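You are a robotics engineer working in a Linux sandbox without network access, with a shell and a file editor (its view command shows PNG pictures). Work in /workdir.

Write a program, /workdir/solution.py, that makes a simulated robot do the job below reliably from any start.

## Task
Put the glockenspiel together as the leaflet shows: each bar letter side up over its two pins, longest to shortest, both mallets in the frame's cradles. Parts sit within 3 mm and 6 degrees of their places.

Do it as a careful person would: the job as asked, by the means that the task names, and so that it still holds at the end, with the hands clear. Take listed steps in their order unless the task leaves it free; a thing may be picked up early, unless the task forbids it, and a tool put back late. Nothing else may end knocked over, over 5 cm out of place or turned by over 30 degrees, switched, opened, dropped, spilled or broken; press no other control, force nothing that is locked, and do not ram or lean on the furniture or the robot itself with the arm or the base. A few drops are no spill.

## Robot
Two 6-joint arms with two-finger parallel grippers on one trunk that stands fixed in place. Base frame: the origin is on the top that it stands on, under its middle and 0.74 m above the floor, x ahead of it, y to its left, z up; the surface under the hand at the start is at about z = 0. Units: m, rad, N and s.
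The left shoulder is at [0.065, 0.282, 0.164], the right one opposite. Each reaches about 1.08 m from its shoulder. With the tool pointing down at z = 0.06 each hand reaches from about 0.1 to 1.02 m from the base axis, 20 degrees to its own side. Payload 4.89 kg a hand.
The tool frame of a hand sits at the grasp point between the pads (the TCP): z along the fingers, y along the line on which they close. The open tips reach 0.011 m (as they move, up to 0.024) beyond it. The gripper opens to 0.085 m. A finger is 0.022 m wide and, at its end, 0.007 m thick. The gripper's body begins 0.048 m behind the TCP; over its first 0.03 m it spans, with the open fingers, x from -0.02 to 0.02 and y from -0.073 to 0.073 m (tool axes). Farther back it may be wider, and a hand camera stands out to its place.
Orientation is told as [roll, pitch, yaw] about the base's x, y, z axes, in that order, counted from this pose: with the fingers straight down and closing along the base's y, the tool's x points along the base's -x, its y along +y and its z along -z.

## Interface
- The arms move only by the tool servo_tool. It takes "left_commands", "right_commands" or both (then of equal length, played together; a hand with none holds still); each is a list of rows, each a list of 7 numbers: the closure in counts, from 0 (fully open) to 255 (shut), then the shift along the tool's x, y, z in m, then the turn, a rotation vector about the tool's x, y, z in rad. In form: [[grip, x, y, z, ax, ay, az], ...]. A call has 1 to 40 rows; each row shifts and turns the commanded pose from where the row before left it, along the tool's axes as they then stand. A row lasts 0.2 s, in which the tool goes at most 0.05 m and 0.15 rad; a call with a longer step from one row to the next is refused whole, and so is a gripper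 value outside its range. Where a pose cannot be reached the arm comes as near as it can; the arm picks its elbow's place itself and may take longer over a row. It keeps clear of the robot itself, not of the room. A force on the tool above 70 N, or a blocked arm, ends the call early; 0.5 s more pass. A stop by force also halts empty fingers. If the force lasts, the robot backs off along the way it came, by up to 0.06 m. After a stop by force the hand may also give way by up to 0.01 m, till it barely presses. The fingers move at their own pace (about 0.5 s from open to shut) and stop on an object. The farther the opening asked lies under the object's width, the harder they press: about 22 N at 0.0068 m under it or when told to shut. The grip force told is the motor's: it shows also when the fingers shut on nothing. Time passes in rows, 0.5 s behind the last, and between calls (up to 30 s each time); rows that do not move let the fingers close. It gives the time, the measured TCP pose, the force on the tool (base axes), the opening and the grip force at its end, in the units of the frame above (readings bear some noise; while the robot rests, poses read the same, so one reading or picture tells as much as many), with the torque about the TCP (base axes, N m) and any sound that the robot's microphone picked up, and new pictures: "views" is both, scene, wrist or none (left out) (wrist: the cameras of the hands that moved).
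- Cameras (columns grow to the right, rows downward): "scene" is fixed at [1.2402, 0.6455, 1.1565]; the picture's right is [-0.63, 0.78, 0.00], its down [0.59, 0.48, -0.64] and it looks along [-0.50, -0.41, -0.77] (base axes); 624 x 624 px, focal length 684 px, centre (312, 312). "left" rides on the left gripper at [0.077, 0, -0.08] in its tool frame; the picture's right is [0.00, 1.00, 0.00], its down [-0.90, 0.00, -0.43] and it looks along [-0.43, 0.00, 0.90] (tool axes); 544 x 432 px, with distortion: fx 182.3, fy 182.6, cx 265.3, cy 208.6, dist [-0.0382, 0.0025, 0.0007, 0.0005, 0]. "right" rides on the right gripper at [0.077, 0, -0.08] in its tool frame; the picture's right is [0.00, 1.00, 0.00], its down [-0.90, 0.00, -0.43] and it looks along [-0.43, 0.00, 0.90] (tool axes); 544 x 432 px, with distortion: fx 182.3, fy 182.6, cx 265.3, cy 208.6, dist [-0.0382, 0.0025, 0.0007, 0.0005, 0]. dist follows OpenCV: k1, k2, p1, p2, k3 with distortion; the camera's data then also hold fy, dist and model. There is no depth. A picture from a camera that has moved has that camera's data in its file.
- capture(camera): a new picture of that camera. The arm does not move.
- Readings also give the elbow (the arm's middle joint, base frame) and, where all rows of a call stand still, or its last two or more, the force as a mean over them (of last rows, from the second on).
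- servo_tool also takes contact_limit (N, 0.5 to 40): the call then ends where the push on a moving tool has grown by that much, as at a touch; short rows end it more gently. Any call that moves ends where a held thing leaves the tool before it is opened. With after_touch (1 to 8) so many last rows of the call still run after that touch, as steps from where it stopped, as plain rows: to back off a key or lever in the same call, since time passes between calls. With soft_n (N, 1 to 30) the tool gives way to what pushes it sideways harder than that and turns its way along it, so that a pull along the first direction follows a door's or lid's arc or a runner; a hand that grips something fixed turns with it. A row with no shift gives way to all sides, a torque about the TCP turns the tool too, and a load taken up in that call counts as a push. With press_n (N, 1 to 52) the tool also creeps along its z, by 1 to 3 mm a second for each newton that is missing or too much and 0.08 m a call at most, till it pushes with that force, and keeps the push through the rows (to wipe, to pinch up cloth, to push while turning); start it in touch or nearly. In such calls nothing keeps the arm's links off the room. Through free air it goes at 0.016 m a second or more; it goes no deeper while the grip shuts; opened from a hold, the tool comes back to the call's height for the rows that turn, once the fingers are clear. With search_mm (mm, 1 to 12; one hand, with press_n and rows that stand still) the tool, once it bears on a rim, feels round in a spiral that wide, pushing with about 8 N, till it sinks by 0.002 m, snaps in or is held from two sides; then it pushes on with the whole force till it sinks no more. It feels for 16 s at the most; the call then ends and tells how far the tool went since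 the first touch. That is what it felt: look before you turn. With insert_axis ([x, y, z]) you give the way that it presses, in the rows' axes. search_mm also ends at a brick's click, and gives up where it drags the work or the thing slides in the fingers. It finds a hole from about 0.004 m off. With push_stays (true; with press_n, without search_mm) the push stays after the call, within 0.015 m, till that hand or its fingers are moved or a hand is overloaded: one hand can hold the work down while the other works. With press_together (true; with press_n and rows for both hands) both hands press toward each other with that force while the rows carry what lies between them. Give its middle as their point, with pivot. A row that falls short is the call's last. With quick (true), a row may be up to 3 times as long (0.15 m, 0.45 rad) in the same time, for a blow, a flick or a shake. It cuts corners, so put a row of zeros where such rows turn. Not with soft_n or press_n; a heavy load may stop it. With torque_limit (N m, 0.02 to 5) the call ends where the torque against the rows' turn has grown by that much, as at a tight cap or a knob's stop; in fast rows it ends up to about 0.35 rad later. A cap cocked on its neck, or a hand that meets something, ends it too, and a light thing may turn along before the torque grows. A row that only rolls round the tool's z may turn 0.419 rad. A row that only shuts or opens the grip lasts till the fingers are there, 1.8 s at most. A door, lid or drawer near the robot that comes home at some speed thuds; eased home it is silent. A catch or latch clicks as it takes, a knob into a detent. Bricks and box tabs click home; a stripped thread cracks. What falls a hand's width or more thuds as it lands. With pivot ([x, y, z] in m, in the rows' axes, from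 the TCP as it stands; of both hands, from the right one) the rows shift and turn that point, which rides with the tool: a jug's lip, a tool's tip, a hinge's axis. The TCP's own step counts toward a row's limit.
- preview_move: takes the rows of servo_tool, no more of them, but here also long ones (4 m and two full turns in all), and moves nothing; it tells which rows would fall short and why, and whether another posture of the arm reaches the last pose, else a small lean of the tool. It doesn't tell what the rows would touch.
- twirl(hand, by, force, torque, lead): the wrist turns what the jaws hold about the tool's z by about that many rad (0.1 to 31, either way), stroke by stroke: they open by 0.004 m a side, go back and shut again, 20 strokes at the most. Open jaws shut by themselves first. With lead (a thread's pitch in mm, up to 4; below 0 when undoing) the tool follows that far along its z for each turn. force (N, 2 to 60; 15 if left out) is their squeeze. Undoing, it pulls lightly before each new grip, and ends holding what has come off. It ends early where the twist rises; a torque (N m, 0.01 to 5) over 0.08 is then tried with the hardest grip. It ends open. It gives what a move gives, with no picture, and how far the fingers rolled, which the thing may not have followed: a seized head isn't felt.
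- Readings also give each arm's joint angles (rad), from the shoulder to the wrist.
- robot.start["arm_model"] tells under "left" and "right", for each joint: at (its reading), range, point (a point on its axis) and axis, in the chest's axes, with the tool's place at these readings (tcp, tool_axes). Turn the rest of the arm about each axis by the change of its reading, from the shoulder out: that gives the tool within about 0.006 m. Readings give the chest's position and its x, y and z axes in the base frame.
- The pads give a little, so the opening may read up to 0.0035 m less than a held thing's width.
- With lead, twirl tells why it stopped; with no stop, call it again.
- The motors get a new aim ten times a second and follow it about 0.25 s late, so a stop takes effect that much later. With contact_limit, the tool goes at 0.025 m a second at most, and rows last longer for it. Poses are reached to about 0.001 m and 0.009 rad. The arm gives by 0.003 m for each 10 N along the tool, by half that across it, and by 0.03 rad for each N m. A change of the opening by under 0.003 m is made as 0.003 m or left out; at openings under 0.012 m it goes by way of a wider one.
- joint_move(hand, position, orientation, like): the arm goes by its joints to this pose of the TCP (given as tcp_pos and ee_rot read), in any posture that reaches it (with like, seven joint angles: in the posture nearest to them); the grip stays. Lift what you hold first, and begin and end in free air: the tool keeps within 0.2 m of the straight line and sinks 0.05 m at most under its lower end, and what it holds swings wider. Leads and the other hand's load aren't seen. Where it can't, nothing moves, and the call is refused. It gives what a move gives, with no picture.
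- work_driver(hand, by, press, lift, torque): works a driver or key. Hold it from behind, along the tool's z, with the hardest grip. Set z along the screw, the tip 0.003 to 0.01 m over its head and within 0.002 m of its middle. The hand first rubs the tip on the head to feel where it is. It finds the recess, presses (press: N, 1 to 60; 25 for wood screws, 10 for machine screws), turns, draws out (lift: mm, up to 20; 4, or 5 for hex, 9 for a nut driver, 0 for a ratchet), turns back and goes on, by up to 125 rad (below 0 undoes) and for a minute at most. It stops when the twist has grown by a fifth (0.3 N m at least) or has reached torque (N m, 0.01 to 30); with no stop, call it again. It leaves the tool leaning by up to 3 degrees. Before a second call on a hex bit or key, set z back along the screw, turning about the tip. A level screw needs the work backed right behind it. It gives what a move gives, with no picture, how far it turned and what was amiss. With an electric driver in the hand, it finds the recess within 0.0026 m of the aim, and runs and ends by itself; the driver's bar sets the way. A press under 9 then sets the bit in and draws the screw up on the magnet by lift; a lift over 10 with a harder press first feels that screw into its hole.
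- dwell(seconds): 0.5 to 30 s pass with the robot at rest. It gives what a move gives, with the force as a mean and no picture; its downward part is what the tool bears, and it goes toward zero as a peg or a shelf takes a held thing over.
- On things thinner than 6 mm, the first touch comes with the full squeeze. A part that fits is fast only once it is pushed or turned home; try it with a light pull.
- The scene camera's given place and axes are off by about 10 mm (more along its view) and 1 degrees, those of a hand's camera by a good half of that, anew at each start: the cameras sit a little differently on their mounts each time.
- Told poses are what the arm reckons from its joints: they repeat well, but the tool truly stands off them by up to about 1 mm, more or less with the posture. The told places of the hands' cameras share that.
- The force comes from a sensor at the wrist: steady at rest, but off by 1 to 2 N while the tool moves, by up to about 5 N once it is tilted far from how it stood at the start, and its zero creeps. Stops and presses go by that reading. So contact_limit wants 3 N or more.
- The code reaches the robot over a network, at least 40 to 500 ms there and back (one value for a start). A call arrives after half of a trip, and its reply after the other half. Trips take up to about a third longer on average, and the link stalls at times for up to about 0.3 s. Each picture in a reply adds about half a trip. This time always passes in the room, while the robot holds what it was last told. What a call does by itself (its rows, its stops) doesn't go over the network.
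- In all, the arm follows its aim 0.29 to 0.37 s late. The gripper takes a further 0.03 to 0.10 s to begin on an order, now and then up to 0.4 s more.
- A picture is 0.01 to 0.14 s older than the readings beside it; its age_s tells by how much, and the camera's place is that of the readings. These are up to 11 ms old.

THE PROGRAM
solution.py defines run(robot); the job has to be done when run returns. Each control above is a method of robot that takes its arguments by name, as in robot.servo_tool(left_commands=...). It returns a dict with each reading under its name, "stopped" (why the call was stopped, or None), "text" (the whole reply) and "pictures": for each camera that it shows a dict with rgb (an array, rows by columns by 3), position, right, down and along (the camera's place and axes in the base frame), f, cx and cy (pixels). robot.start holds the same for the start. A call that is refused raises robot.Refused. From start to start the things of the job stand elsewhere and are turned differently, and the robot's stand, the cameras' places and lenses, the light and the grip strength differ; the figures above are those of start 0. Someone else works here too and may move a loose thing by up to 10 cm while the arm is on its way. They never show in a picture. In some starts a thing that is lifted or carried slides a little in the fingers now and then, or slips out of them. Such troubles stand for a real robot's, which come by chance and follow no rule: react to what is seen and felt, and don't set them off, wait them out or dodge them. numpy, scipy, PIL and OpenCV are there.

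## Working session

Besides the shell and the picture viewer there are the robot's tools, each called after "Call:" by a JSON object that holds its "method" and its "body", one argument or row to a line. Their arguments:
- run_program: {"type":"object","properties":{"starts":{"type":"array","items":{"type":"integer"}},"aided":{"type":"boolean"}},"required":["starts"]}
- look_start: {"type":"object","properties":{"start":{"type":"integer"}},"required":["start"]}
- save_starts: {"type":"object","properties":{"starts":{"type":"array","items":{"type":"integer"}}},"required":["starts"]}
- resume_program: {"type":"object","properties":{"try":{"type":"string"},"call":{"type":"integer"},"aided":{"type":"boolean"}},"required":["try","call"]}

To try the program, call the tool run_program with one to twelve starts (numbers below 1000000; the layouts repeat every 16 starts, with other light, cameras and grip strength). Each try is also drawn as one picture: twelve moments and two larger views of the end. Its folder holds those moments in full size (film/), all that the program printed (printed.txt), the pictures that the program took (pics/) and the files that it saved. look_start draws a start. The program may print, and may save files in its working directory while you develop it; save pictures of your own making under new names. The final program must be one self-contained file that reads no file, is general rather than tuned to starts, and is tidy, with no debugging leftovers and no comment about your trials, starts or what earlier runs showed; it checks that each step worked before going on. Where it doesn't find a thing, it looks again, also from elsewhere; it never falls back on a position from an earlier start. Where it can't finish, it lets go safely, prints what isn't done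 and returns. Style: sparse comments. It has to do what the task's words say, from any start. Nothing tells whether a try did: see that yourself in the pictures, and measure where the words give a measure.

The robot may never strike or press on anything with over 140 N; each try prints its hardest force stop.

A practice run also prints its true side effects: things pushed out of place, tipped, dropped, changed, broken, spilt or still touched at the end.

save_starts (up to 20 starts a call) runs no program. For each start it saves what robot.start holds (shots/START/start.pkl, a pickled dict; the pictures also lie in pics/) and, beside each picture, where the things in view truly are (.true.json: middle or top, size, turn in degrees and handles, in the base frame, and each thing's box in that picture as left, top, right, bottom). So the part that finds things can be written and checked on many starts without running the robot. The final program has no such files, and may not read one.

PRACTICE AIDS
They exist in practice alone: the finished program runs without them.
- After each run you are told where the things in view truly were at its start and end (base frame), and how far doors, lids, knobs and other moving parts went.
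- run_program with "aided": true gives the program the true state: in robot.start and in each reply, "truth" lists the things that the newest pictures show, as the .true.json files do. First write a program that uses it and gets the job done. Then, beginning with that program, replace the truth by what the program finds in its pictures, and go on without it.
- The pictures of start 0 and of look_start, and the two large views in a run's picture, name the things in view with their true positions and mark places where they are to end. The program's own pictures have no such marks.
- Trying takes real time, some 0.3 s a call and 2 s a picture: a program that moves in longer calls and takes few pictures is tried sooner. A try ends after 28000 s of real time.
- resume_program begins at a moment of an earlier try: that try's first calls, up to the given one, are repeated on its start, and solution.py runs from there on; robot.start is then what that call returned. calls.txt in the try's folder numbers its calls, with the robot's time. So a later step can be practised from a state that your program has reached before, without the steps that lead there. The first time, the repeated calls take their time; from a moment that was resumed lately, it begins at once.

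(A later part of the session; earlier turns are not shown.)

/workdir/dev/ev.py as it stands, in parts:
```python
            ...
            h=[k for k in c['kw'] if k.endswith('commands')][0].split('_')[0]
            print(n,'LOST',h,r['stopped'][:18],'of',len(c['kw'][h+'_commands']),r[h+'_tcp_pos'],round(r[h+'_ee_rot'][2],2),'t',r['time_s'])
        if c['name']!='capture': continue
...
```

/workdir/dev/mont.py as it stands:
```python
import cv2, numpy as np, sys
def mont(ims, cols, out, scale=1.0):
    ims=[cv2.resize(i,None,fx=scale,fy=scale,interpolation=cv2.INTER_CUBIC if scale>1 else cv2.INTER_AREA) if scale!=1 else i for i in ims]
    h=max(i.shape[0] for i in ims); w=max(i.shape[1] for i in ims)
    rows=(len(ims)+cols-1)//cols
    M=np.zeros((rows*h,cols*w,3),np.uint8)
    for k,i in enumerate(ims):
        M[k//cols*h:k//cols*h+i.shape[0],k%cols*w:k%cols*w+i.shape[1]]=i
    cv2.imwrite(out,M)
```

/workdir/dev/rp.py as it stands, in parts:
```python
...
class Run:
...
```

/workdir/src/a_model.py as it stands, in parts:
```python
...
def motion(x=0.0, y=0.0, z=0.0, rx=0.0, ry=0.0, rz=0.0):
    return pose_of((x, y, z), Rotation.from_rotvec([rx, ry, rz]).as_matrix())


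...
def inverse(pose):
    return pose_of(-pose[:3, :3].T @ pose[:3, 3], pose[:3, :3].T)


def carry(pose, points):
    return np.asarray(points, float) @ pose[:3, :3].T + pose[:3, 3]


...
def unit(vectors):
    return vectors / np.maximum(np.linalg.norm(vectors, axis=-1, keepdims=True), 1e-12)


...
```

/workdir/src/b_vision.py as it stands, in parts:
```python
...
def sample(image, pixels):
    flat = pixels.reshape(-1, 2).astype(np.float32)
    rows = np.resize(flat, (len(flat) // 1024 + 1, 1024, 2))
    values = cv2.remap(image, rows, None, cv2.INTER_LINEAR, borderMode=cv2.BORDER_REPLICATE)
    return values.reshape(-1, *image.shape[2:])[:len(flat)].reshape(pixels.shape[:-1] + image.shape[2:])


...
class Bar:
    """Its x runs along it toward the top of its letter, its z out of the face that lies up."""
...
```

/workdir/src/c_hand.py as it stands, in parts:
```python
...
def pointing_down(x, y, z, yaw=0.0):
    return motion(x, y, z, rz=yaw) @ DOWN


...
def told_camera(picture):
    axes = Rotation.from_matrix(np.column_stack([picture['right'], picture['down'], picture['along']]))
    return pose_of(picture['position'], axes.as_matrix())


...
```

View /workdir/v/a.png

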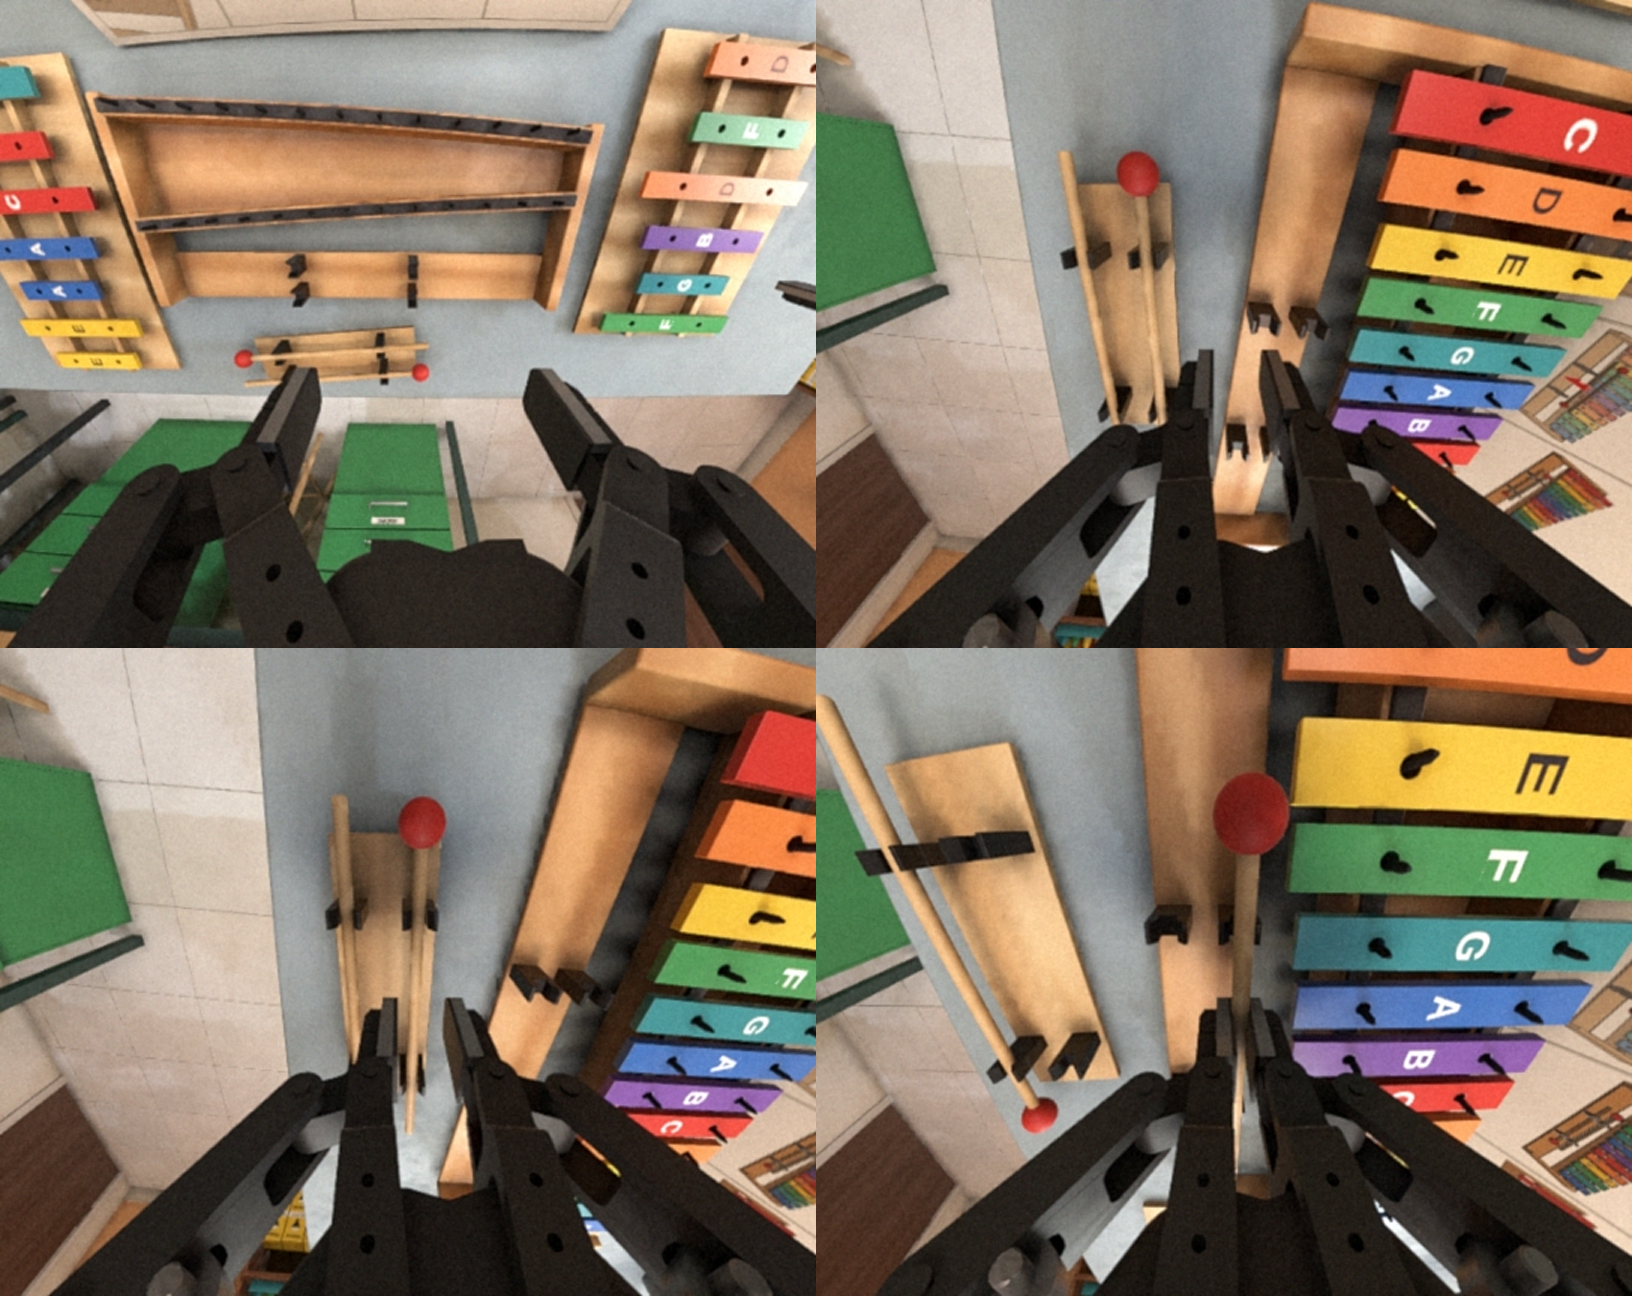

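```bash
cd /workdir; python - <<'E'
import sys; sys.path.insert(0,'dev')
from rp import *
ims=[]
for d in ('009_start7','009_start15','006_start3','010_start8'):
    f=sorted(glob.glob(f'runs/{d}/film/*.png'))[-1]; im=cv2.imread(f); print(f,im.shape); ims.append(im)
mont(ims,2,'v/a.png',1.0)
E
```

```text
runs/009_start7/film/11_477s.png (400, 640, 3)
runs/009_start15/film/11_505s.png (400, 640, 3)
runs/006_start3/film/11_505s.png (400, 640, 3)
runs/010_start8/film/11_17s.png (400, 640, 3)
```

View /workdir/v/a.png

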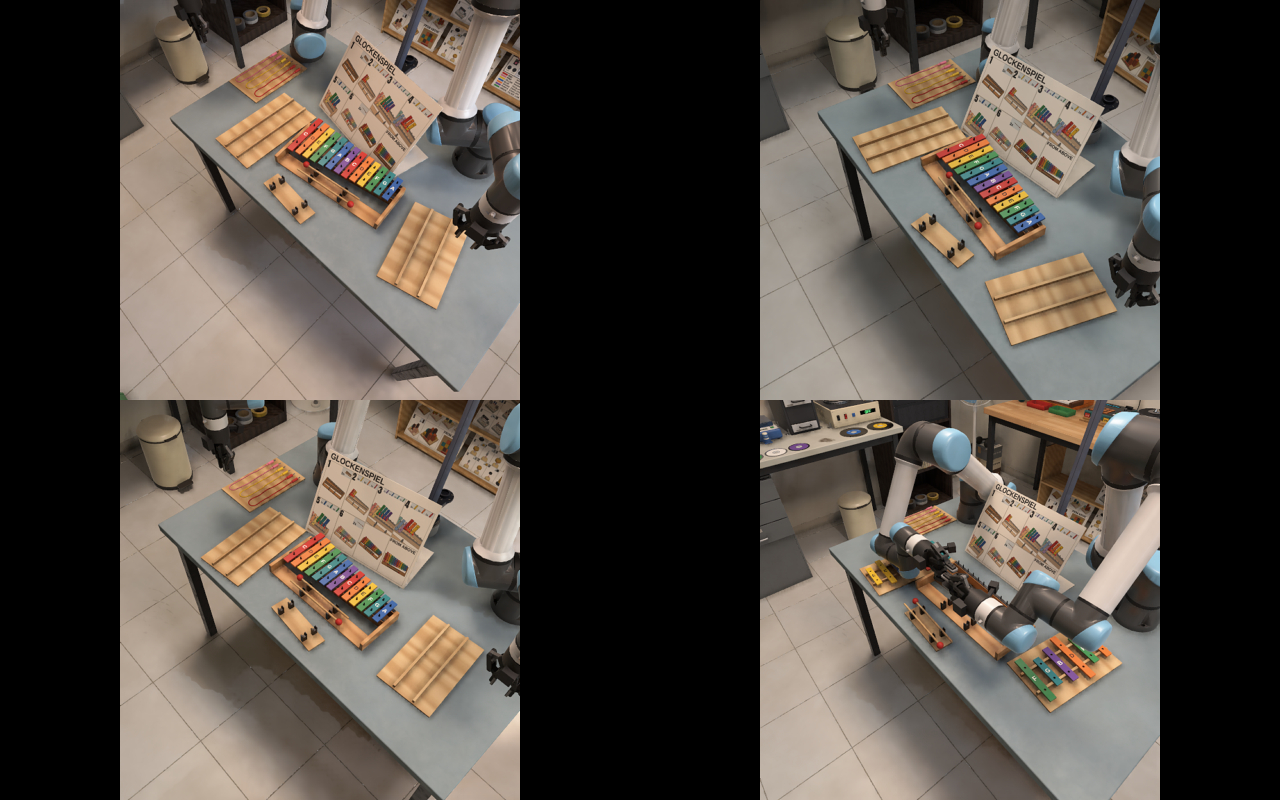

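```bash
cd /workdir; grep -l leaf dev/*.py; grep -h -B3 -A6 leaf dev/*.py | cut -c1-220 | head -40; python - <<'E'
import pickle; print(pickle.load(open('dev/leaf.pkl','rb')))
import sys; sys.path.insert(0,'dev')
from rp import *
ims=[]
for s in (3,7,13,15,8,4):
    im=cv2.imread(f'shots/{s}/pics/000_scene.png') ; ims.append(im)
mont(ims,3,'v/a.png',1.0)
E
ls shots/3/pics
```

```text
dev/m6.py
import sys; sys.path.insert(0,'dev')
from m3 import *
# leaflet plane from matches
sift=cv2.SIFT_create(contrastThreshold=0.01)
idx=[9,10,14,15,16]
F={}
for i in idx:
    g=cv2.resize(cv2.cvtColor(cams[i].rgb,cv2.COLOR_RGB2GRAY),None,fx=2,fy=2,interpolation=cv2.INTER_CUBIC)
    m=np.zeros_like(g); m[:600,:380]=255
--
o=np.array([x[0],0.2,0]); print(ey,ez,n)
ims=[cams[i].ortho(o+ey*(-0.02)+ez*0.115,ey,-ez,1400,800,0.0001)[...,::-1] for i in (14,15)]
cv2.imwrite('v/a.png',np.vstack([(255*(im/255.)**0.7).astype(np.uint8) for im in ims]))
pickle.dump((o,ey,ez),open('dev/leaf.pkl','wb'))
(array([0.33779731, 0.2       , 0.        ]), array([0.24790071, 0.96878545, 0.        ]), array([-0.477792  ,  0.12226131,  0.86992355]))
000_left.json
000_left.png
000_left.true.json
000_right.json
000_right.png
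000_right.true.json
000_scene.json
000_scene.png
000_scene.true.json
```

View /workdir/v/a.png

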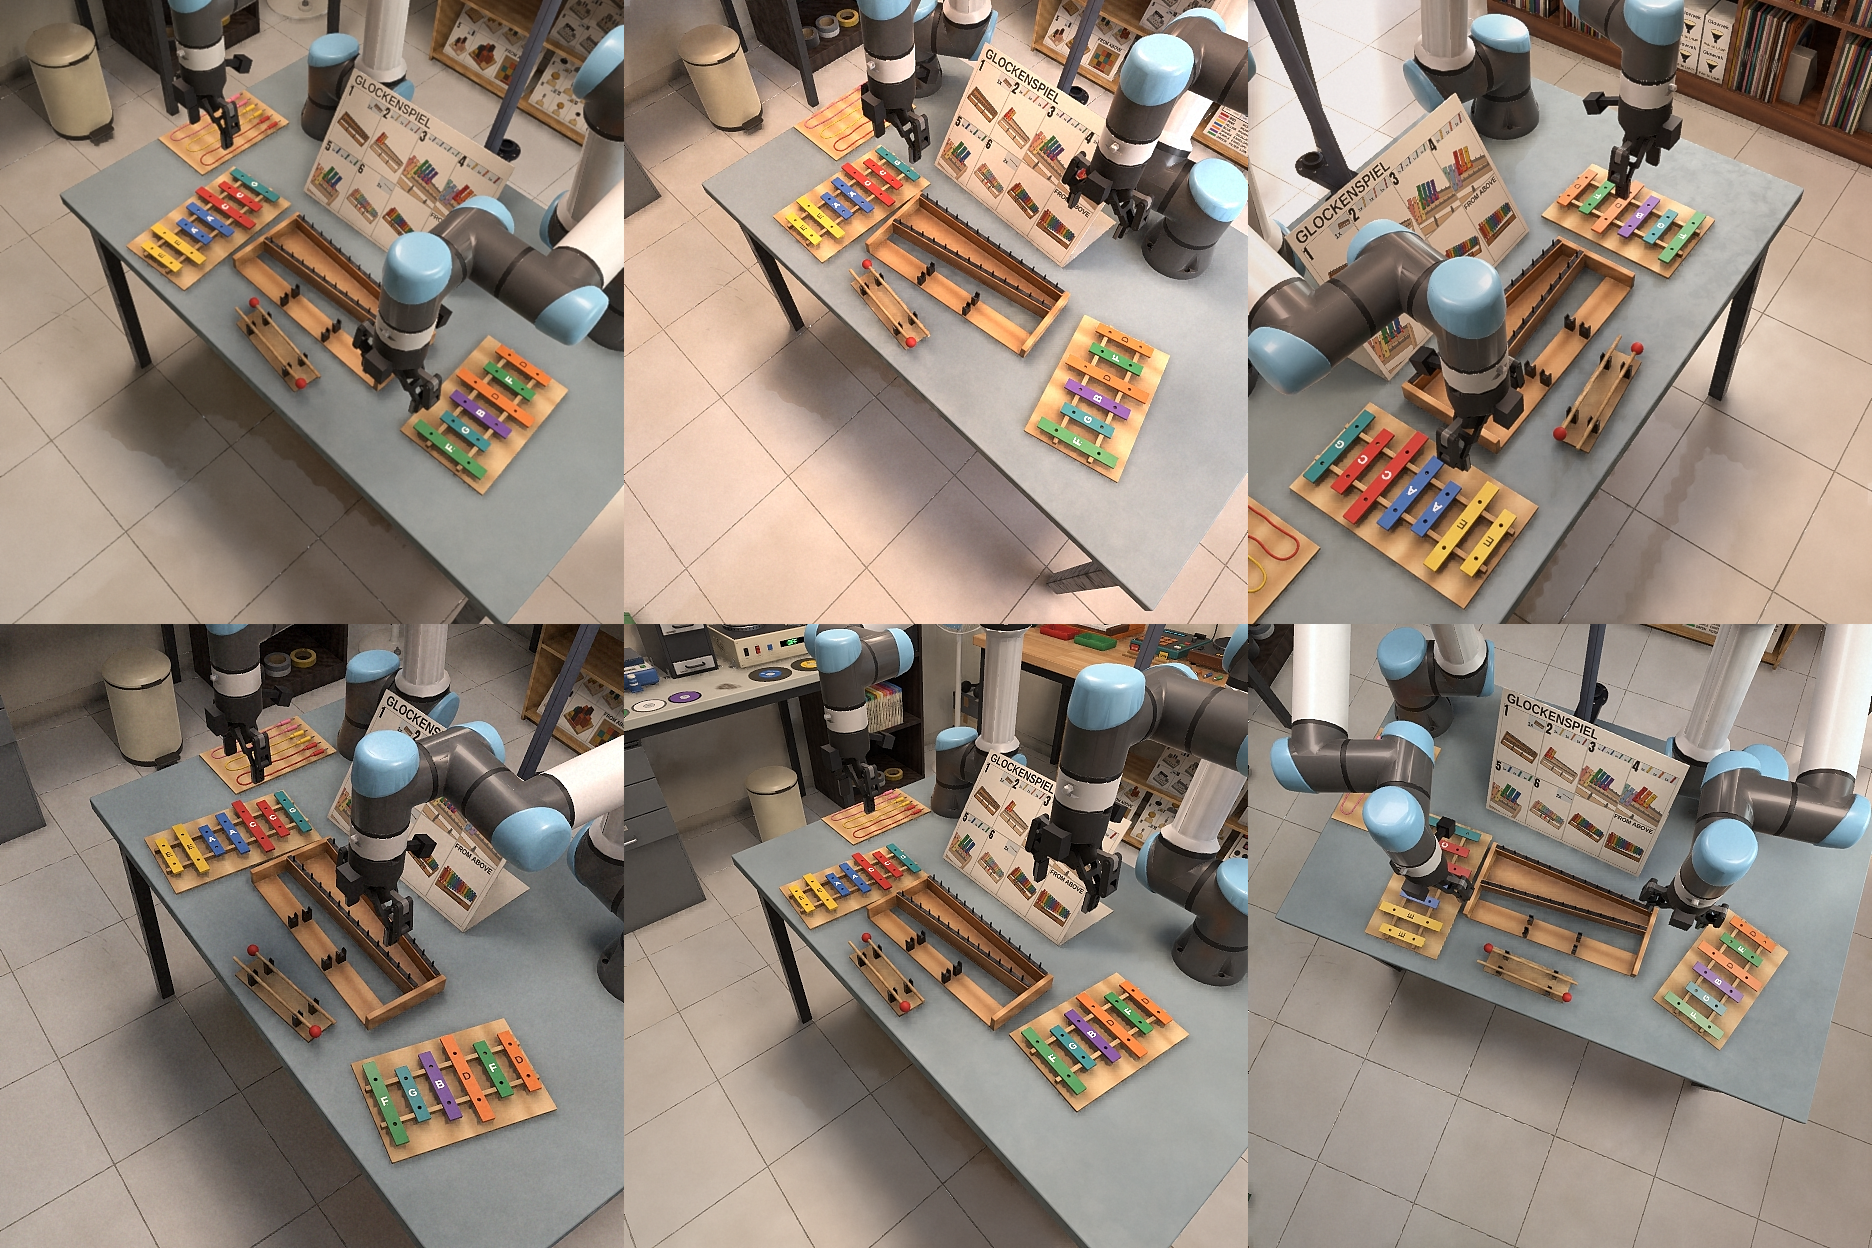

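```bash
cd /workdir; cat > dev/lf.py <<'E'
import sys; sys.path.insert(0,'dev')
from rp import *
def cam(s):
    p=pickle.load(open(f'shots/{s}/start.pkl','rb'))['pictures']['scene']
    return p, told_camera(p)
def proj(p,C,P):
    q=carry(inverse(C),P); return q[...,:2]/q[...,2:]*p['f']+[p['cx'],p['cy']]
def leaf(x,y,yaw,lean=np.radians(30)): return motion(x,y,0,rz=yaw)@motion(ry=-lean)
if __name__=='__main__':
    p,C=cam(4)
    px=np.array([(254,64),(444,139),(239,185),(405,251)],float)
    def corners(w,h): return np.array([(0,-w/2,h),(0,w/2,h),(0,-w/2,0),(0,w/2,0)])
    r=least_squares(lambda v:(proj(p,C,carry(leaf(*v[:3]),corners(*v[3:])))-px).ravel(),[0.3,0,0,0.36,0.26]); print(r.x,r.fun.round(1))
    W,H=r.x[3:]; L=leaf(*r.x[:3])
    g=np.stack(np.meshgrid(np.arange(-W/2,W/2,0.001),np.arange(H,0,-0.001)),-1); G=np.dstack([0*g[...,0],g])
    T=cv2.cvtColor(sample(p['rgb'],proj(p,C,carry(L,G))),cv2.COLOR_RGB2GRAY).astype(np.float32)
    hp=lambda a:np.clip(cv2.GaussianBlur(a,(0,0),1.2)-cv2.GaussianBlur(a,(0,0),5),-15,15)
    T=hp(cv2.resize(T,None,fx=1/3,fy=1/3,interpolation=cv2.INTER_AREA)); G3=cv2.resize(G,T.shape[::-1],interpolation=cv2.INTER_AREA)
    out={}; ims=[]
    for s in range(16):
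        p,C=cam(s); gray=cv2.GaussianBlur(cv2.cvtColor(p['rgb'],cv2.COLOR_RGB2GRAY).astype(np.float32),(0,0),0.7); best=(-9,)
        g=np.stack(np.meshgrid(np.arange(-0.40,0.45,0.003),np.arange(H+0.009,-0.009,-0.003)),-1); B=np.dstack([0*g[...,0],g])
        for yaw in np.radians(np.arange(-24,25,2)):
            for x in np.arange(0.24,0.36,0.006):
                I=hp(sample(gray,proj(p,C,carry(leaf(x,0,yaw),B))))
                m=cv2.matchTemplate(I,T,cv2.TM_CCOEFF_NORMED); i,j=np.unravel_index(m.argmax(),m.shape)
                if m.max()>best[0]: best=(m.max(),*carry(leaf(x,0,yaw),(0,-0.40+0.003*j+W/2,0))[:2],yaw)
        out[s]=best[1:]; c=carry(leaf(*best[1:]),corners(W,H)); print(s,np.round(best,3),c[:2].round(3).tolist())
    pickle.dump((W,H,out),open('dev/leaves.pkl','wb'))
E
python dev/lf.py
```

```text
[ 0.2741928   0.06067239 -0.05171058  0.43403847  0.29625939] [-1.1  1.7  4.6  0.1  0.7 -0.2 -4.9 -1.8]
0 [ 0.553  0.269  0.075 -0.07 ] [[0.106, -0.131, 0.257], [0.137, 0.302, 0.257]]
1 [0.445 0.275 0.096 0.07 ] [[0.143, -0.131, 0.257], [0.112, 0.302, 0.257]]
2 [ 0.622  0.282  0.009 -0.035] [[0.127, -0.203, 0.257], [0.142, 0.231, 0.257]]
3 [ 0.734  0.253 -0.105  0.07 ] [[0.121, -0.332, 0.257], [0.09, 0.101, 0.257]]
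4 [ 0.926  0.272  0.063 -0.035] [[0.117, -0.149, 0.257], [0.132, 0.285, 0.257]]
5 [ 0.598  0.24  -0.036  0.   ] [[0.092, -0.253, 0.257], [0.092, 0.181, 0.257]]
6 [0.37  0.262 0.06  0.035] [[0.121, -0.162, 0.257], [0.106, 0.272, 0.257]]
7 [0.76  0.24  0.033 0.   ] [[0.092, -0.184, 0.257], [0.092, 0.25, 0.257]]
8 [ 0.663  0.241 -0.018  0.035] [[0.1, -0.24, 0.257], [0.085, 0.194, 0.257]]
9 [0.518 0.273 0.09  0.035] [[0.132, -0.132, 0.257], [0.117, 0.302, 0.257]]
10 [0.522 0.264 0.009 0.   ] [[0.116, -0.208, 0.257], [0.116, 0.226, 0.257]]
11 [ 0.709  0.261  0.084 -0.035] [[0.105, -0.128, 0.257], [0.12, 0.306, 0.257]]
12 [ 0.615  0.261  0.09  -0.035] [[0.106, -0.122, 0.257], [0.121, 0.312, 0.257]]
13 [ 0.597  0.313 -0.036  0.035] [[0.173, -0.258, 0.257], [0.158, 0.176, 0.257]]
14 [0.596 0.265 0.048 0.105] [[0.14, -0.184, 0.257], [0.095, 0.248, 0.257]]
15 [ 0.322  0.256 -0.071  0.14 ] [[0.14, -0.307, 0.257], [0.079, 0.123, 0.257]]
```

```bash
cd /workdir; python - <<'E'
import sys; sys.path.insert(0,'dev')
from rp import *
ims=[]
for d in ['005_start0']+['006_start%d'%k for k in range(1,7)]+['009_start%d'%k for k in range(7,16)]:
    f=sorted(glob.glob(f'runs/{d}/film/*.png')); a,b=(cv2.cvtColor(cv2.imread(x),cv2.COLOR_BGR2GRAY)[:300,120:520] for x in (f[0],f[-1]))
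    im=np.dstack([a,a,b]).copy(); cv2.putText(im,d[9:],(5,25),0,0.9,(0,255,255),2); ims.append(im)
mont(ims,4,'v/a.png',1.15)
E
```

```text
(no output)
```

View /workdir/v/a.png

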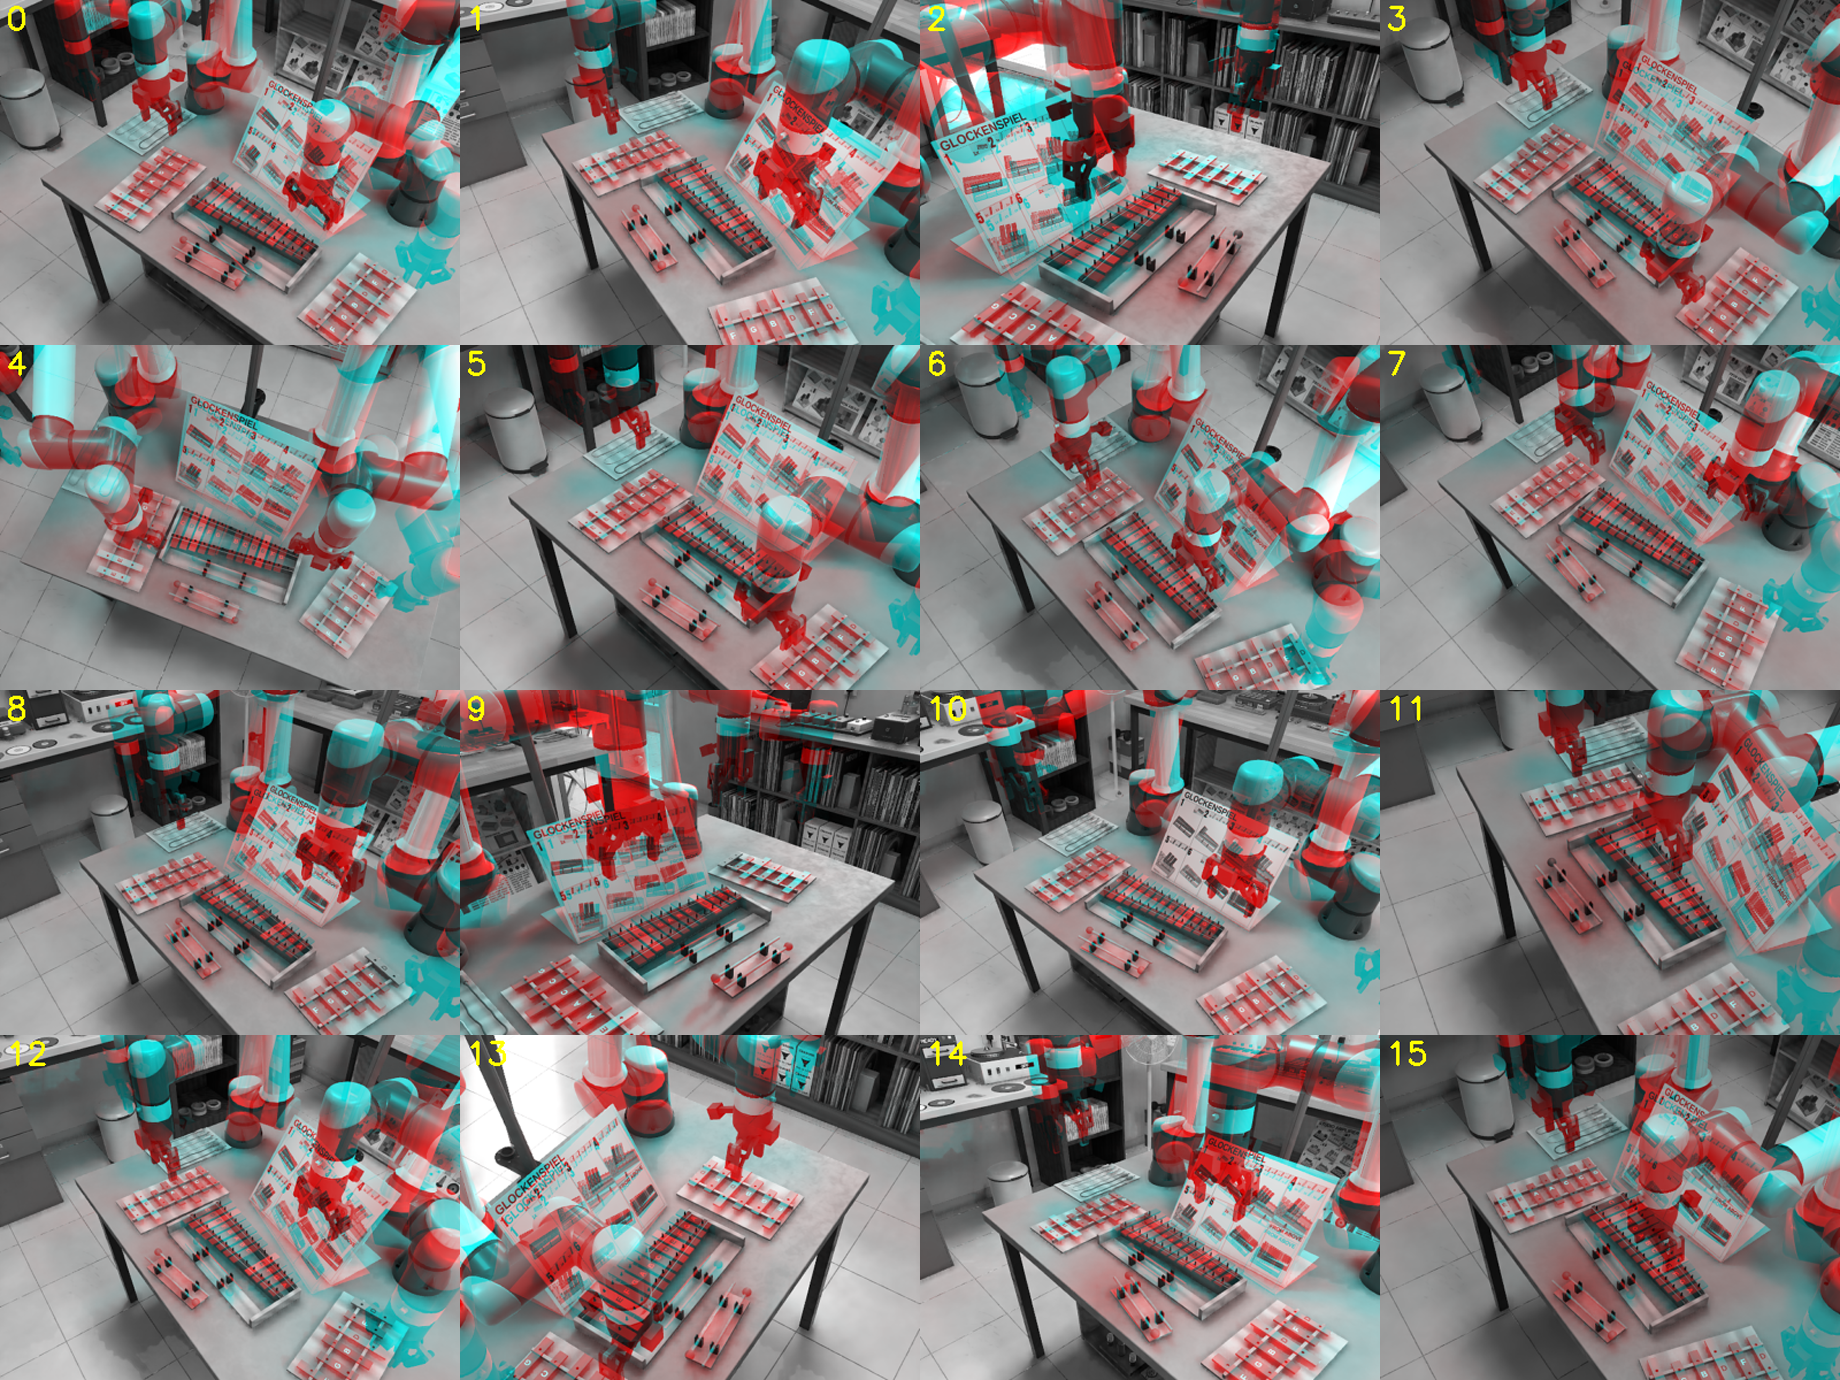

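```bash
cd /workdir; head -c 700 shots/4/pics/000_scene.true.json; echo; cat > dev/lf2.py <<'E'
import sys; sys.path.insert(0,'dev')
from lf import *
def truecam(s):
    p,C=cam(s); t=json.load(open(f'shots/{s}/pics/000_scene.true.json'))
    t=t['things'] if isinstance(t,dict) else t
    t=[x for x in t if 'tone bar' in x['name']]
    key=[k for k in t[0] if 'box' in k][0]
    cs=np.array([(a,b,c) for a in(-1,1) for b in(-1,1) for c in(-1,1)])
    P=np.array([carry(motion(*x['centre'],rz=np.radians(x['yaw'])),cs*np.array(x['size'])/2) for x in t]); B=np.array([x[key] for x in t],float)
    def err(v):
        q=proj(p,C@motion(*v),P); return np.r_[(np.c_[q.min(1),q.max(1)]-B).ravel(),v[:3]/0.012*0.5,v[3:]/0.017*0.5]
    r=least_squares(err,np.zeros(6),loss='soft_l1',f_scale=0.5,x_scale=0.01)
    return p,C@motion(*r.x),r
if __name__=='__main__':
    for s in range(16):
        p,C,r=truecam(s); print(s,(r.x*1000).round(0),np.median(abs(r.fun)).round(2))
    p,C,r=truecam(4)
    im=cv2.resize(p['rgb'][40:280,215:470,::-1],None,fx=4,fy=4,interpolation=cv2.INTER_CUBIC); cv2.imwrite('v/a.png',im)
E
python dev/lf2.py
```

```text
{"time_s": 0.0, "things": [{"name": "glockenspiel frame", "centre": [0.438, 0.115, 0.031], "size": [0.424, 0.192, 0.061], "yaw": 91.0, "tilt": 0, "foot_top_z": [0.0, 0.061], "box": [215, 218, 411, 354]}, {"name": "long red tone bar", "centre": [0.44, -0.208, 0.023], "size": [0.022, 0.173, 0.006], "yaw": 180.0, "tilt": 0, "foot_top_z": [0.02, 0.026], "box": [199, 238, 224, 255]}, {"name": "long orange tone bar", "centre": [0.43, 0.52, 0.023], "size": [0.022, 0.164, 0.006], "yaw": 162.0, "tilt": 0, "foot_top_z": [0.02, 0.026], "box": [449, 316, 514, 368]}, {"name": "long yellow tone bar", "centre": [0.584, -0.208, 0.023], "size": [0.022, 0.154, 0.006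], "yaw": 180.0, "tilt": 0, "foot_top_z": [0
0 [ 6. -5. 17. -4.  5. -3.] 0.25
1 [  1.   7.  13.  -1.   9. -26.] 0.23
2 [ -4.   0. -16.   6.  -4. -18.] 0.26
3 [ -5.   0.  -3. -15.  16.  -6.] 0.28Traceback (most recent call last):
  File "/workdir/dev/lf2.py", line 16, in <module>
    p,C,r=truecam(s); print(s,(r.x*1000).round(0),np.median(abs(r.fun)).round(2))
          ~~~~~~~^^^
  File "/workdir/dev/lf2.py", line 9, in truecam
    P=np.array([carry(motion(*x['centre'],rz=np.radians(x['yaw'])),cs*np.array(x['size'])/2) for x in t]); B=np.array([x[key] for x in t],float)
                                                                                                                       ~^^^^^
KeyError: 'box'
```

```bash
cd /workdir; sed -i "s/t=\[x for x in t if 'tone bar' in x\['name'\]\]/t=[x for x in t if 'tone bar' in x['name'] and 'box' in x and 1<min(x['box']) and max(x['box'])<622]/" dev/lf2.py; python dev/lf2.py | tail -12
```

```text
4 [ 1.  5.  2. 13.  3. -8.] 0.36
5 [-11.  -6. -19. -14.   2.   4.] 0.32
6 [ -4. -10.   0.  -2.   8.   7.] 0.28
7 [ -3.   7. -12. -18.  11.   6.] 0.24
8 [-2. 11. 11.  5. -5. -5.] 0.21
9 [  0.  -8. -24.   7. -13.  -2.] 0.35
10 [-13.  -2.  -5. -10.  15. -10.] 0.26
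11 [-7.  1. 14. -9.  1. -3.] 0.26
12 [  4.  -3. -10.  -6.  -0.   5.] 0.26
13 [  7.  -6.  12.   7.  -8. -15.] 0.36
14 [-6.  0.  8.  3. -3. -3.] 0.26
15 [-4.  8. -1.  1. 10. 13.] 0.23
```

View /workdir/v/a.png

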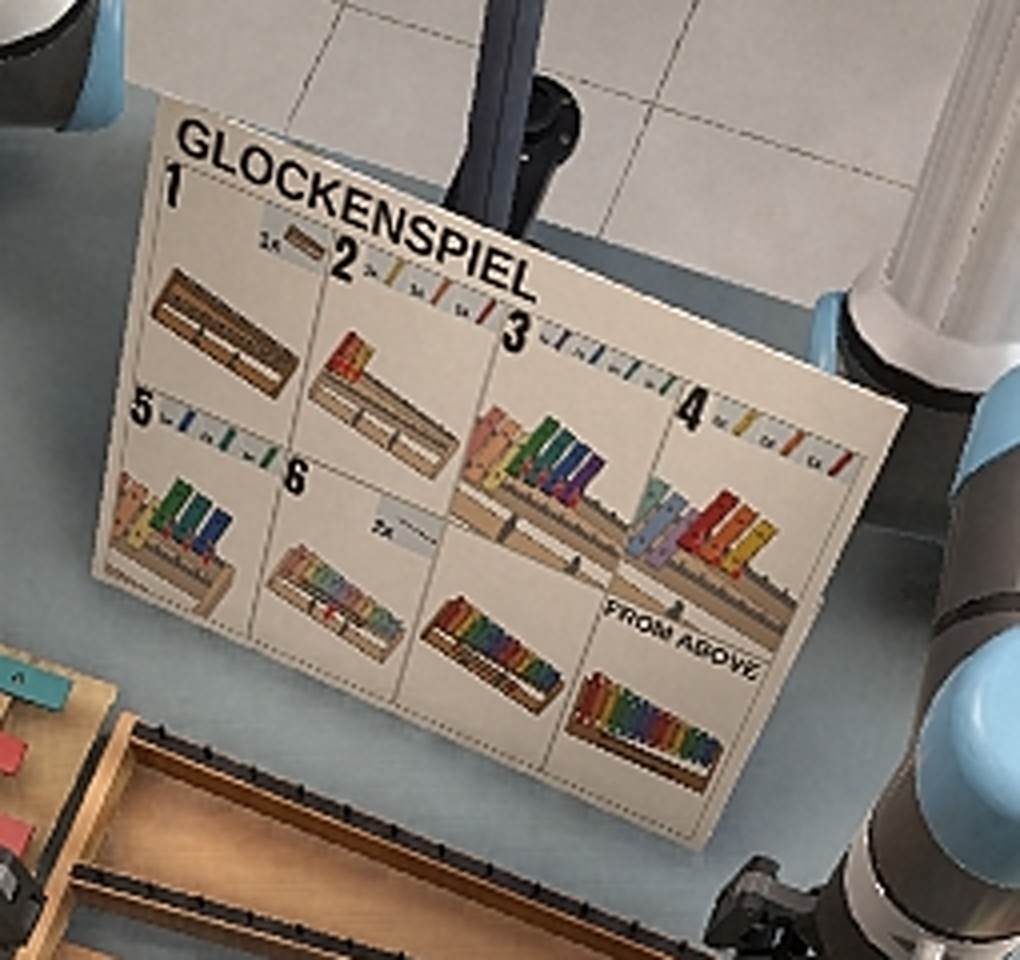

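```bash
cd /workdir; cat > dev/lf3.py <<'E'
import sys; sys.path.insert(0,'dev')
from lf2 import *
from scipy.optimize import minimize
p,C,_=truecam(4)
px=np.array([(162,99),(908,409),(92,575),(698,852)],float)/4+[215,40]
def corners(w,h): return np.array([(0,-w/2,h),(0,w/2,h),(0,-w/2,0),(0,w/2,0)])
r=least_squares(lambda v:(proj(p,C,carry(leaf(*v[:4]),corners(*v[4:])))-px).ravel(),[0.3,0,0,0.5,0.36,0.26]); print(r.x,r.fun.round(1))
lean,W,H=r.x[3:]; L=leaf(*r.x[:4])
c=0.002
g=np.stack(np.meshgrid(np.arange(-W/2,W/2,c),np.arange(H,0,-c)),-1); G=np.dstack([0*g[...,0],g])
gr=lambda p:cv2.GaussianBlur(cv2.cvtColor(p['rgb'],cv2.COLOR_RGB2GRAY).astype(np.float32),(0,0),0.6)
hp=lambda a:np.clip(cv2.GaussianBlur(a,(0,0),1.2)-cv2.GaussianBlur(a,(0,0),5),-15,15)
T=hp(sample(gr(p),proj(p,C,carry(L,G))))
def score(gray,p,C,v): return float(cv2.matchTemplate(hp(sample(gray,proj(p,C,carry(leaf(*v,lean),G)))),T,cv2.TM_CCOEFF_NORMED)[0,0])
out={}
for s in range(16):
    p,C,_=truecam(s); gray=gr(p); best=(-9,)
    g=np.stack(np.meshgrid(np.arange(-0.40,0.45,c),np.arange(H+3*c,-3*c,-c)),-1); B=np.dstack([0*g[...,0],g])
    for yaw in np.radians(np.arange(-14,15,2)):
        for x in np.arange(0.22,0.34,0.007):
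            m=cv2.matchTemplate(hp(sample(gray,proj(p,C,carry(leaf(x,0,yaw,lean),B)))),T,cv2.TM_CCOEFF_NORMED); i,j=np.unravel_index(m.argmax(),m.shape)
            if m.max()>best[0]: best=(m.max(),*carry(leaf(x,0,yaw),(0,-0.40+c*j+W/2,0))[:2],yaw)
    v0=np.array(best[1:]); r=minimize(lambda v:-score(gray,p,C,v),v0,method='Nelder-Mead',options=dict(initial_simplex=v0+np.vstack([np.zeros(3),np.diag([.004,.004,.02])])))
    out[s]=r.x; print(s,round(-r.fun,2),np.round(r.x,3),carry(leaf(*r.x,lean),corners(W,H))[:2].round(3).tolist())
pickle.dump((W,H,lean,out),open('dev/leaves.pkl','wb'))
E
python dev/lf3.py
```

```text
[ 0.27080028  0.04611954 -0.09019735  0.54590537  0.42328933  0.29774509] [ 0.2 -0.5 -0.9  0.2 -0.2  0.2  0.9  0.1]
0 0.58 [ 0.271  0.071 -0.114] [[0.093, -0.121, 0.254], [0.141, 0.299, 0.254]]
1 0.48 [0.273 0.082 0.02 ] [[0.122, -0.133, 0.254], [0.114, 0.29, 0.254]]
2 0.68 [ 0.288 -0.018 -0.095] [[0.114, -0.214, 0.254], [0.154, 0.208, 0.254]]
3 0.79 [ 0.269 -0.082  0.023] [[0.119, -0.297, 0.254], [0.11, 0.126, 0.254]]
4 1.0 [ 0.271  0.046 -0.09 ] [[0.098, -0.151, 0.254], [0.136, 0.271, 0.254]]
5 0.7 [ 0.253 -0.043 -0.031] [[0.092, -0.25, 0.254], [0.105, 0.173, 0.254]]
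6 0.5 [ 0.264  0.049 -0.024] [[0.104, -0.159, 0.254], [0.115, 0.264, 0.254]]
7 0.83 [ 0.261  0.051 -0.046] [[0.097, -0.153, 0.254], [0.117, 0.27, 0.254]]
8 0.7 [ 0.266 -0.033 -0.029] [[0.105, -0.24, 0.254], [0.117, 0.183, 0.254]]
9 0.63 [ 0.247  0.079 -0.026] [[0.087, -0.129, 0.254], [0.098, 0.294, 0.254]]
10 0.56 [ 0.273  0.002 -0.059] [[0.106, -0.2, 0.254], [0.131, 0.222, 0.254]]
11 0.75 [ 0.289  0.086 -0.095] [[0.115, -0.11, 0.254], [0.155, 0.312, 0.254]]
12 0.64 [ 0.273  0.089 -0.072] [[0.103, -0.111, 0.254], [0.134, 0.312, 0.254]]
13 0.66 [ 0.302 -0.038  0.013] [[0.15, -0.251, 0.254], [0.144, 0.172, 0.254]]
14 0.62 [0.288 0.027 0.03 ] [[0.14, -0.189, 0.254], [0.127, 0.234, 0.254]]
15 0.4 [ 0.273 -0.055  0.071] [[0.134, -0.277, 0.254], [0.104, 0.145, 0.254]]
```

```bash
cd /workdir; cat > dev/arm.py <<'E'
import sys; sys.path.insert(0,'dev')
from rp import *
W_,H_,LEAN_,LEAVES=pickle.load(open('dev/leaves.pkl','rb'))
def leafpose(s): x,y,yaw=LEAVES[s%16]; return motion(x,y,0,rz=yaw)@motion(ry=-LEAN_)
def capsules(tool,sign):
    base=np.array([0.06,0.42*sign,0.164]); z=tool[:3,2]; W=tool[:3,3]-0.242*z; d=W-base; r=np.hypot(*d[:2])
    phi=np.arctan2(d[1],d[0])+sign*np.arcsin(min(0.134/r,1)); e=np.array([np.cos(phi),np.sin(phi),0]); n=sign*np.array([e[1],-e[0],0])
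    a=unit(np.cross(n,z))*-sign; P=W-0.1*a-0.127*n; u,h=(P-base)@e,(P-base)[2]; D=np.hypot(u,h)
    el=np.arctan2(h,u)+np.arccos(np.clip((0.425**2+D*D-0.392**2)/(2*0.425*D),-1,1)); E=base+0.425*(np.cos(el)*e+[0,0,np.sin(el)])
    return {'shoulder':(base+0.038*n,base+0.158*n,0.06),'upper':(base+0.138*n,E+0.138*n,0.05),'fore':(E+0.007*n,P,0.04),
            'w1':(P-0.02*n,P+0.12*n,0.04),'w2':(W-0.11*a,W,0.04),'w3':(W-0.02*z,W+0.16*z,0.04),'cam':(carry(tool,(0.04,0,-0.09)),carry(tool,(0.08,0,-0.09)),0.02)},sign*phi,np.pi/2-el
def clearance(tool,sign,L):
    caps,phi,lift=capsules(tool,sign); out={}
    for k,(a,b,r) in caps.items():
        q=carry(inverse(L),np.linspace(a,b,40)); c=np.c_[0*q[:,0],np.clip(q[:,1],-W_/2,W_/2),np.clip(q[:,2],0,H_)]
        out[k]=np.linalg.norm(q-c,axis=1).min()-r
    k=min(out,key=out.get); return out[k],k
def truth(s):
    d={}
    for f in glob.glob(f'shots/{s}/pics/*.true.json'):
        for x in json.load(open(f))['things']: d[x['name']+(str(round(x['centre'][0],2)) if 'mallet' in x['name'] else '')]=x
    return d
if __name__=='__main__':
    R=Run('9:9')
    for n in (5,30,60):
        r=R.calls[n]['r']
        if 'left_tcp_pos' in r:
            for side,sg in (('left',1),('right',-1)): print(np.round(capsules(pointing_down(*r[side+'_tcp_pos']),sg)[1:],3),r[side+'_joint angles'][:2])
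    for s in range(16):
        t=truth(s); L=leafpose(s); f=t['glockenspiel frame']; F=motion(*f['centre'][:2],0,rz=np.radians(f['yaw']-90))@motion(-0.037); line=[]
        for k in range(13):
            b=Bar(k); x,y,_=t[b.name.replace(' bar',' tone bar')]['centre']; sg=1 if y>0.1 else -1
            c=[clearance(pointing_down(x,y,0.036),sg,L),clearance(pointing_down(*carry(F,(0,0.03*(k-6),0.068))),sg,L)]
            line+=[f"{'LR'[sg<0]}{k}{'gp'[i]}{d*1000:.0f}{n[0]}" for i,(d,n) in enumerate(c) if d<0.0]
        st=pickle.load(open(f'shots/{s}/start.pkl','rb'))
        print(s,[round(clearance(pointing_down(*st[h+'_tcp_pos']),sg,L)[0]*1000) for h,sg in(('left',1),('right',-1))],' '.join(line))
E
python dev/arm.py
```

```text
[0.003 0.065] [-0.003, -0.422]
[-0.041  0.367] [0.04, -0.07]
[0.56  0.192] [-0.56, -0.302]
[-0.488  0.508] [0.485, 0.108]
[0.674 0.292] [-0.674, -0.173]
[-0.595  0.59 ] [0.593, 0.187]
0 [-14, 94] L1g-35u L3g-40u L6g-38u L8g-28s R9p-17u L10g-32u L11g-39u L11p-1u R12p-49u
1 [-26, 88] L1g-45u L1p-13u L3g-45u L6g-47u L8g-39u L10g-43u L11g-46u L11p-3u R12p-48u
2 [22, 14] R9p-5u R12p-48u
3 [100, -33] R0g-47u R0p-4u L1p-8u R2g-48u R4g-47u R5g-47u R7g-46u R9g-48u R12g-48u R12p-30u
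4 [-9, 57] L1g-19s L3g-11u L6g-13s R7p-6u L8g-5s R9p-47u L10g-18s L11g-8u L11p-1u R12p-49u
5 [53, -23] R0g-16u R0p-13u L1p-7u R2g-17u R2p-9u R4g-16u R4p-8u R5g-17u R5p-8u R7g-16u R7p-11u R9g-17u R9p-21u R12g-17u R12p-47u
6 [-20, 43] L1g-28s L1p-2u L3g-15u L6g-21s L8g-9s L8p-2u R9p-33u L10g-25s L10p-10u L11g-13s L11p-16u R12p-47u
7 [-6, 56] L1g-29s L3g-23s L6g-27s R7p-10u L8g-29s R9p-49u L10g-31s L10p-9u L11g-25s L11p-16u R12p-50u
8 [53, -11] R0g-8u R0p-2u L1p-5u R2g-7u R2p-1u R4g-6u R4p-2u R5g-7u R5p-4u R7g-8u R7p-9u R9g-6u R9p-24u R12g-7u R12p-48u
9 [-18, 90] L1g-56s L1p-1u L3g-41u L6g-48s L6p-3u L8g-27s L8p-12u R9p-8u L10g-51s L10p-24u L11g-42s L11p-31u R12p-50u
10 [18, 32] L1p-45u L3p-3u R12p-18u
11 [10, 110] L1g-44u L3g-46u L6g-49u L8g-32u L10g-37u L11g-47u R12p-47u
12 [15, 101] L1g-45u L3g-45u L6g-46u L8g-41s L10g-43u L11g-46u L11p-3u R12p-47u
13 [43, -8] L1p-47u R2g-2u R5g-1u R9g-2u R12g-1u
14 [2, 38] L1p-22u R12p-1u
15 [82, -10] R0g-30u R2g-39u R4g-11u R5g-38u R7g-21u R9g-37u R9p-0u R12g-40u R12p-48u
```

```bash
cd /workdir; sed -i 's/a=unit(np.cross(n,z))\*-sign/a=unit(np.cross(n,z))*sign/' dev/arm.py; python dev/arm.py
```

```text
[ 0.003 -0.423] [-0.003, -0.422]
[-0.041 -0.068] [0.04, -0.07]
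[ 0.56  -0.303] [-0.56, -0.302]
[-0.488  0.108] [0.485, 0.108]
[ 0.674 -0.174] [-0.674, -0.173]
[-0.595  0.186] [0.593, 0.187]
0 [32, 123] L1g-36u L3g-44u L6g-37u L8g-38u L10g-36u L11g-40u
1 [18, 108] L1g-40u L3g-50u L6g-42u L8g-41u L10g-40u L11g-46u
2 [70, 55] 
3 [100, 19] R0g-23u R2g-41u R4g-13u R5g-29u R7g-18u R9g-46u R12g-35u
4 [30, 97] L1g-19s L3g-19u L6g-14u L8g-5s L10g-18s L11g-17u
5 [53, 14] R0g-11u R2g-17u R5g-15u R7g-6u R9g-17u R12g-17u
6 [24, 95] L1g-28s L3g-20u L6g-21s L8g-9s L10g-25s L11g-19u
7 [19, 117] L1g-29s L3g-23s L6g-27s L8g-29s L10g-31s L11g-25s
8 [62, 31] R2g-7u R5g-2u R9g-7u R12g-6u
9 [18, 112] L1g-56s L3g-45u L6g-48s L8g-38u L10g-51s L11g-45u
10 [59, 32] 
11 [65, 140] L1g-9u L3g-30u L6g-15u L10g-2u L11g-22u
12 [49, 136] L1g-41u L3g-47u L6g-46u L8g-41s L10g-35u L11g-50u
13 [108, 19] R9g-3u
14 [55, 75] 
15 [91, 51] R2g-21u R5g-2u R9g-30u R12g-12u
```

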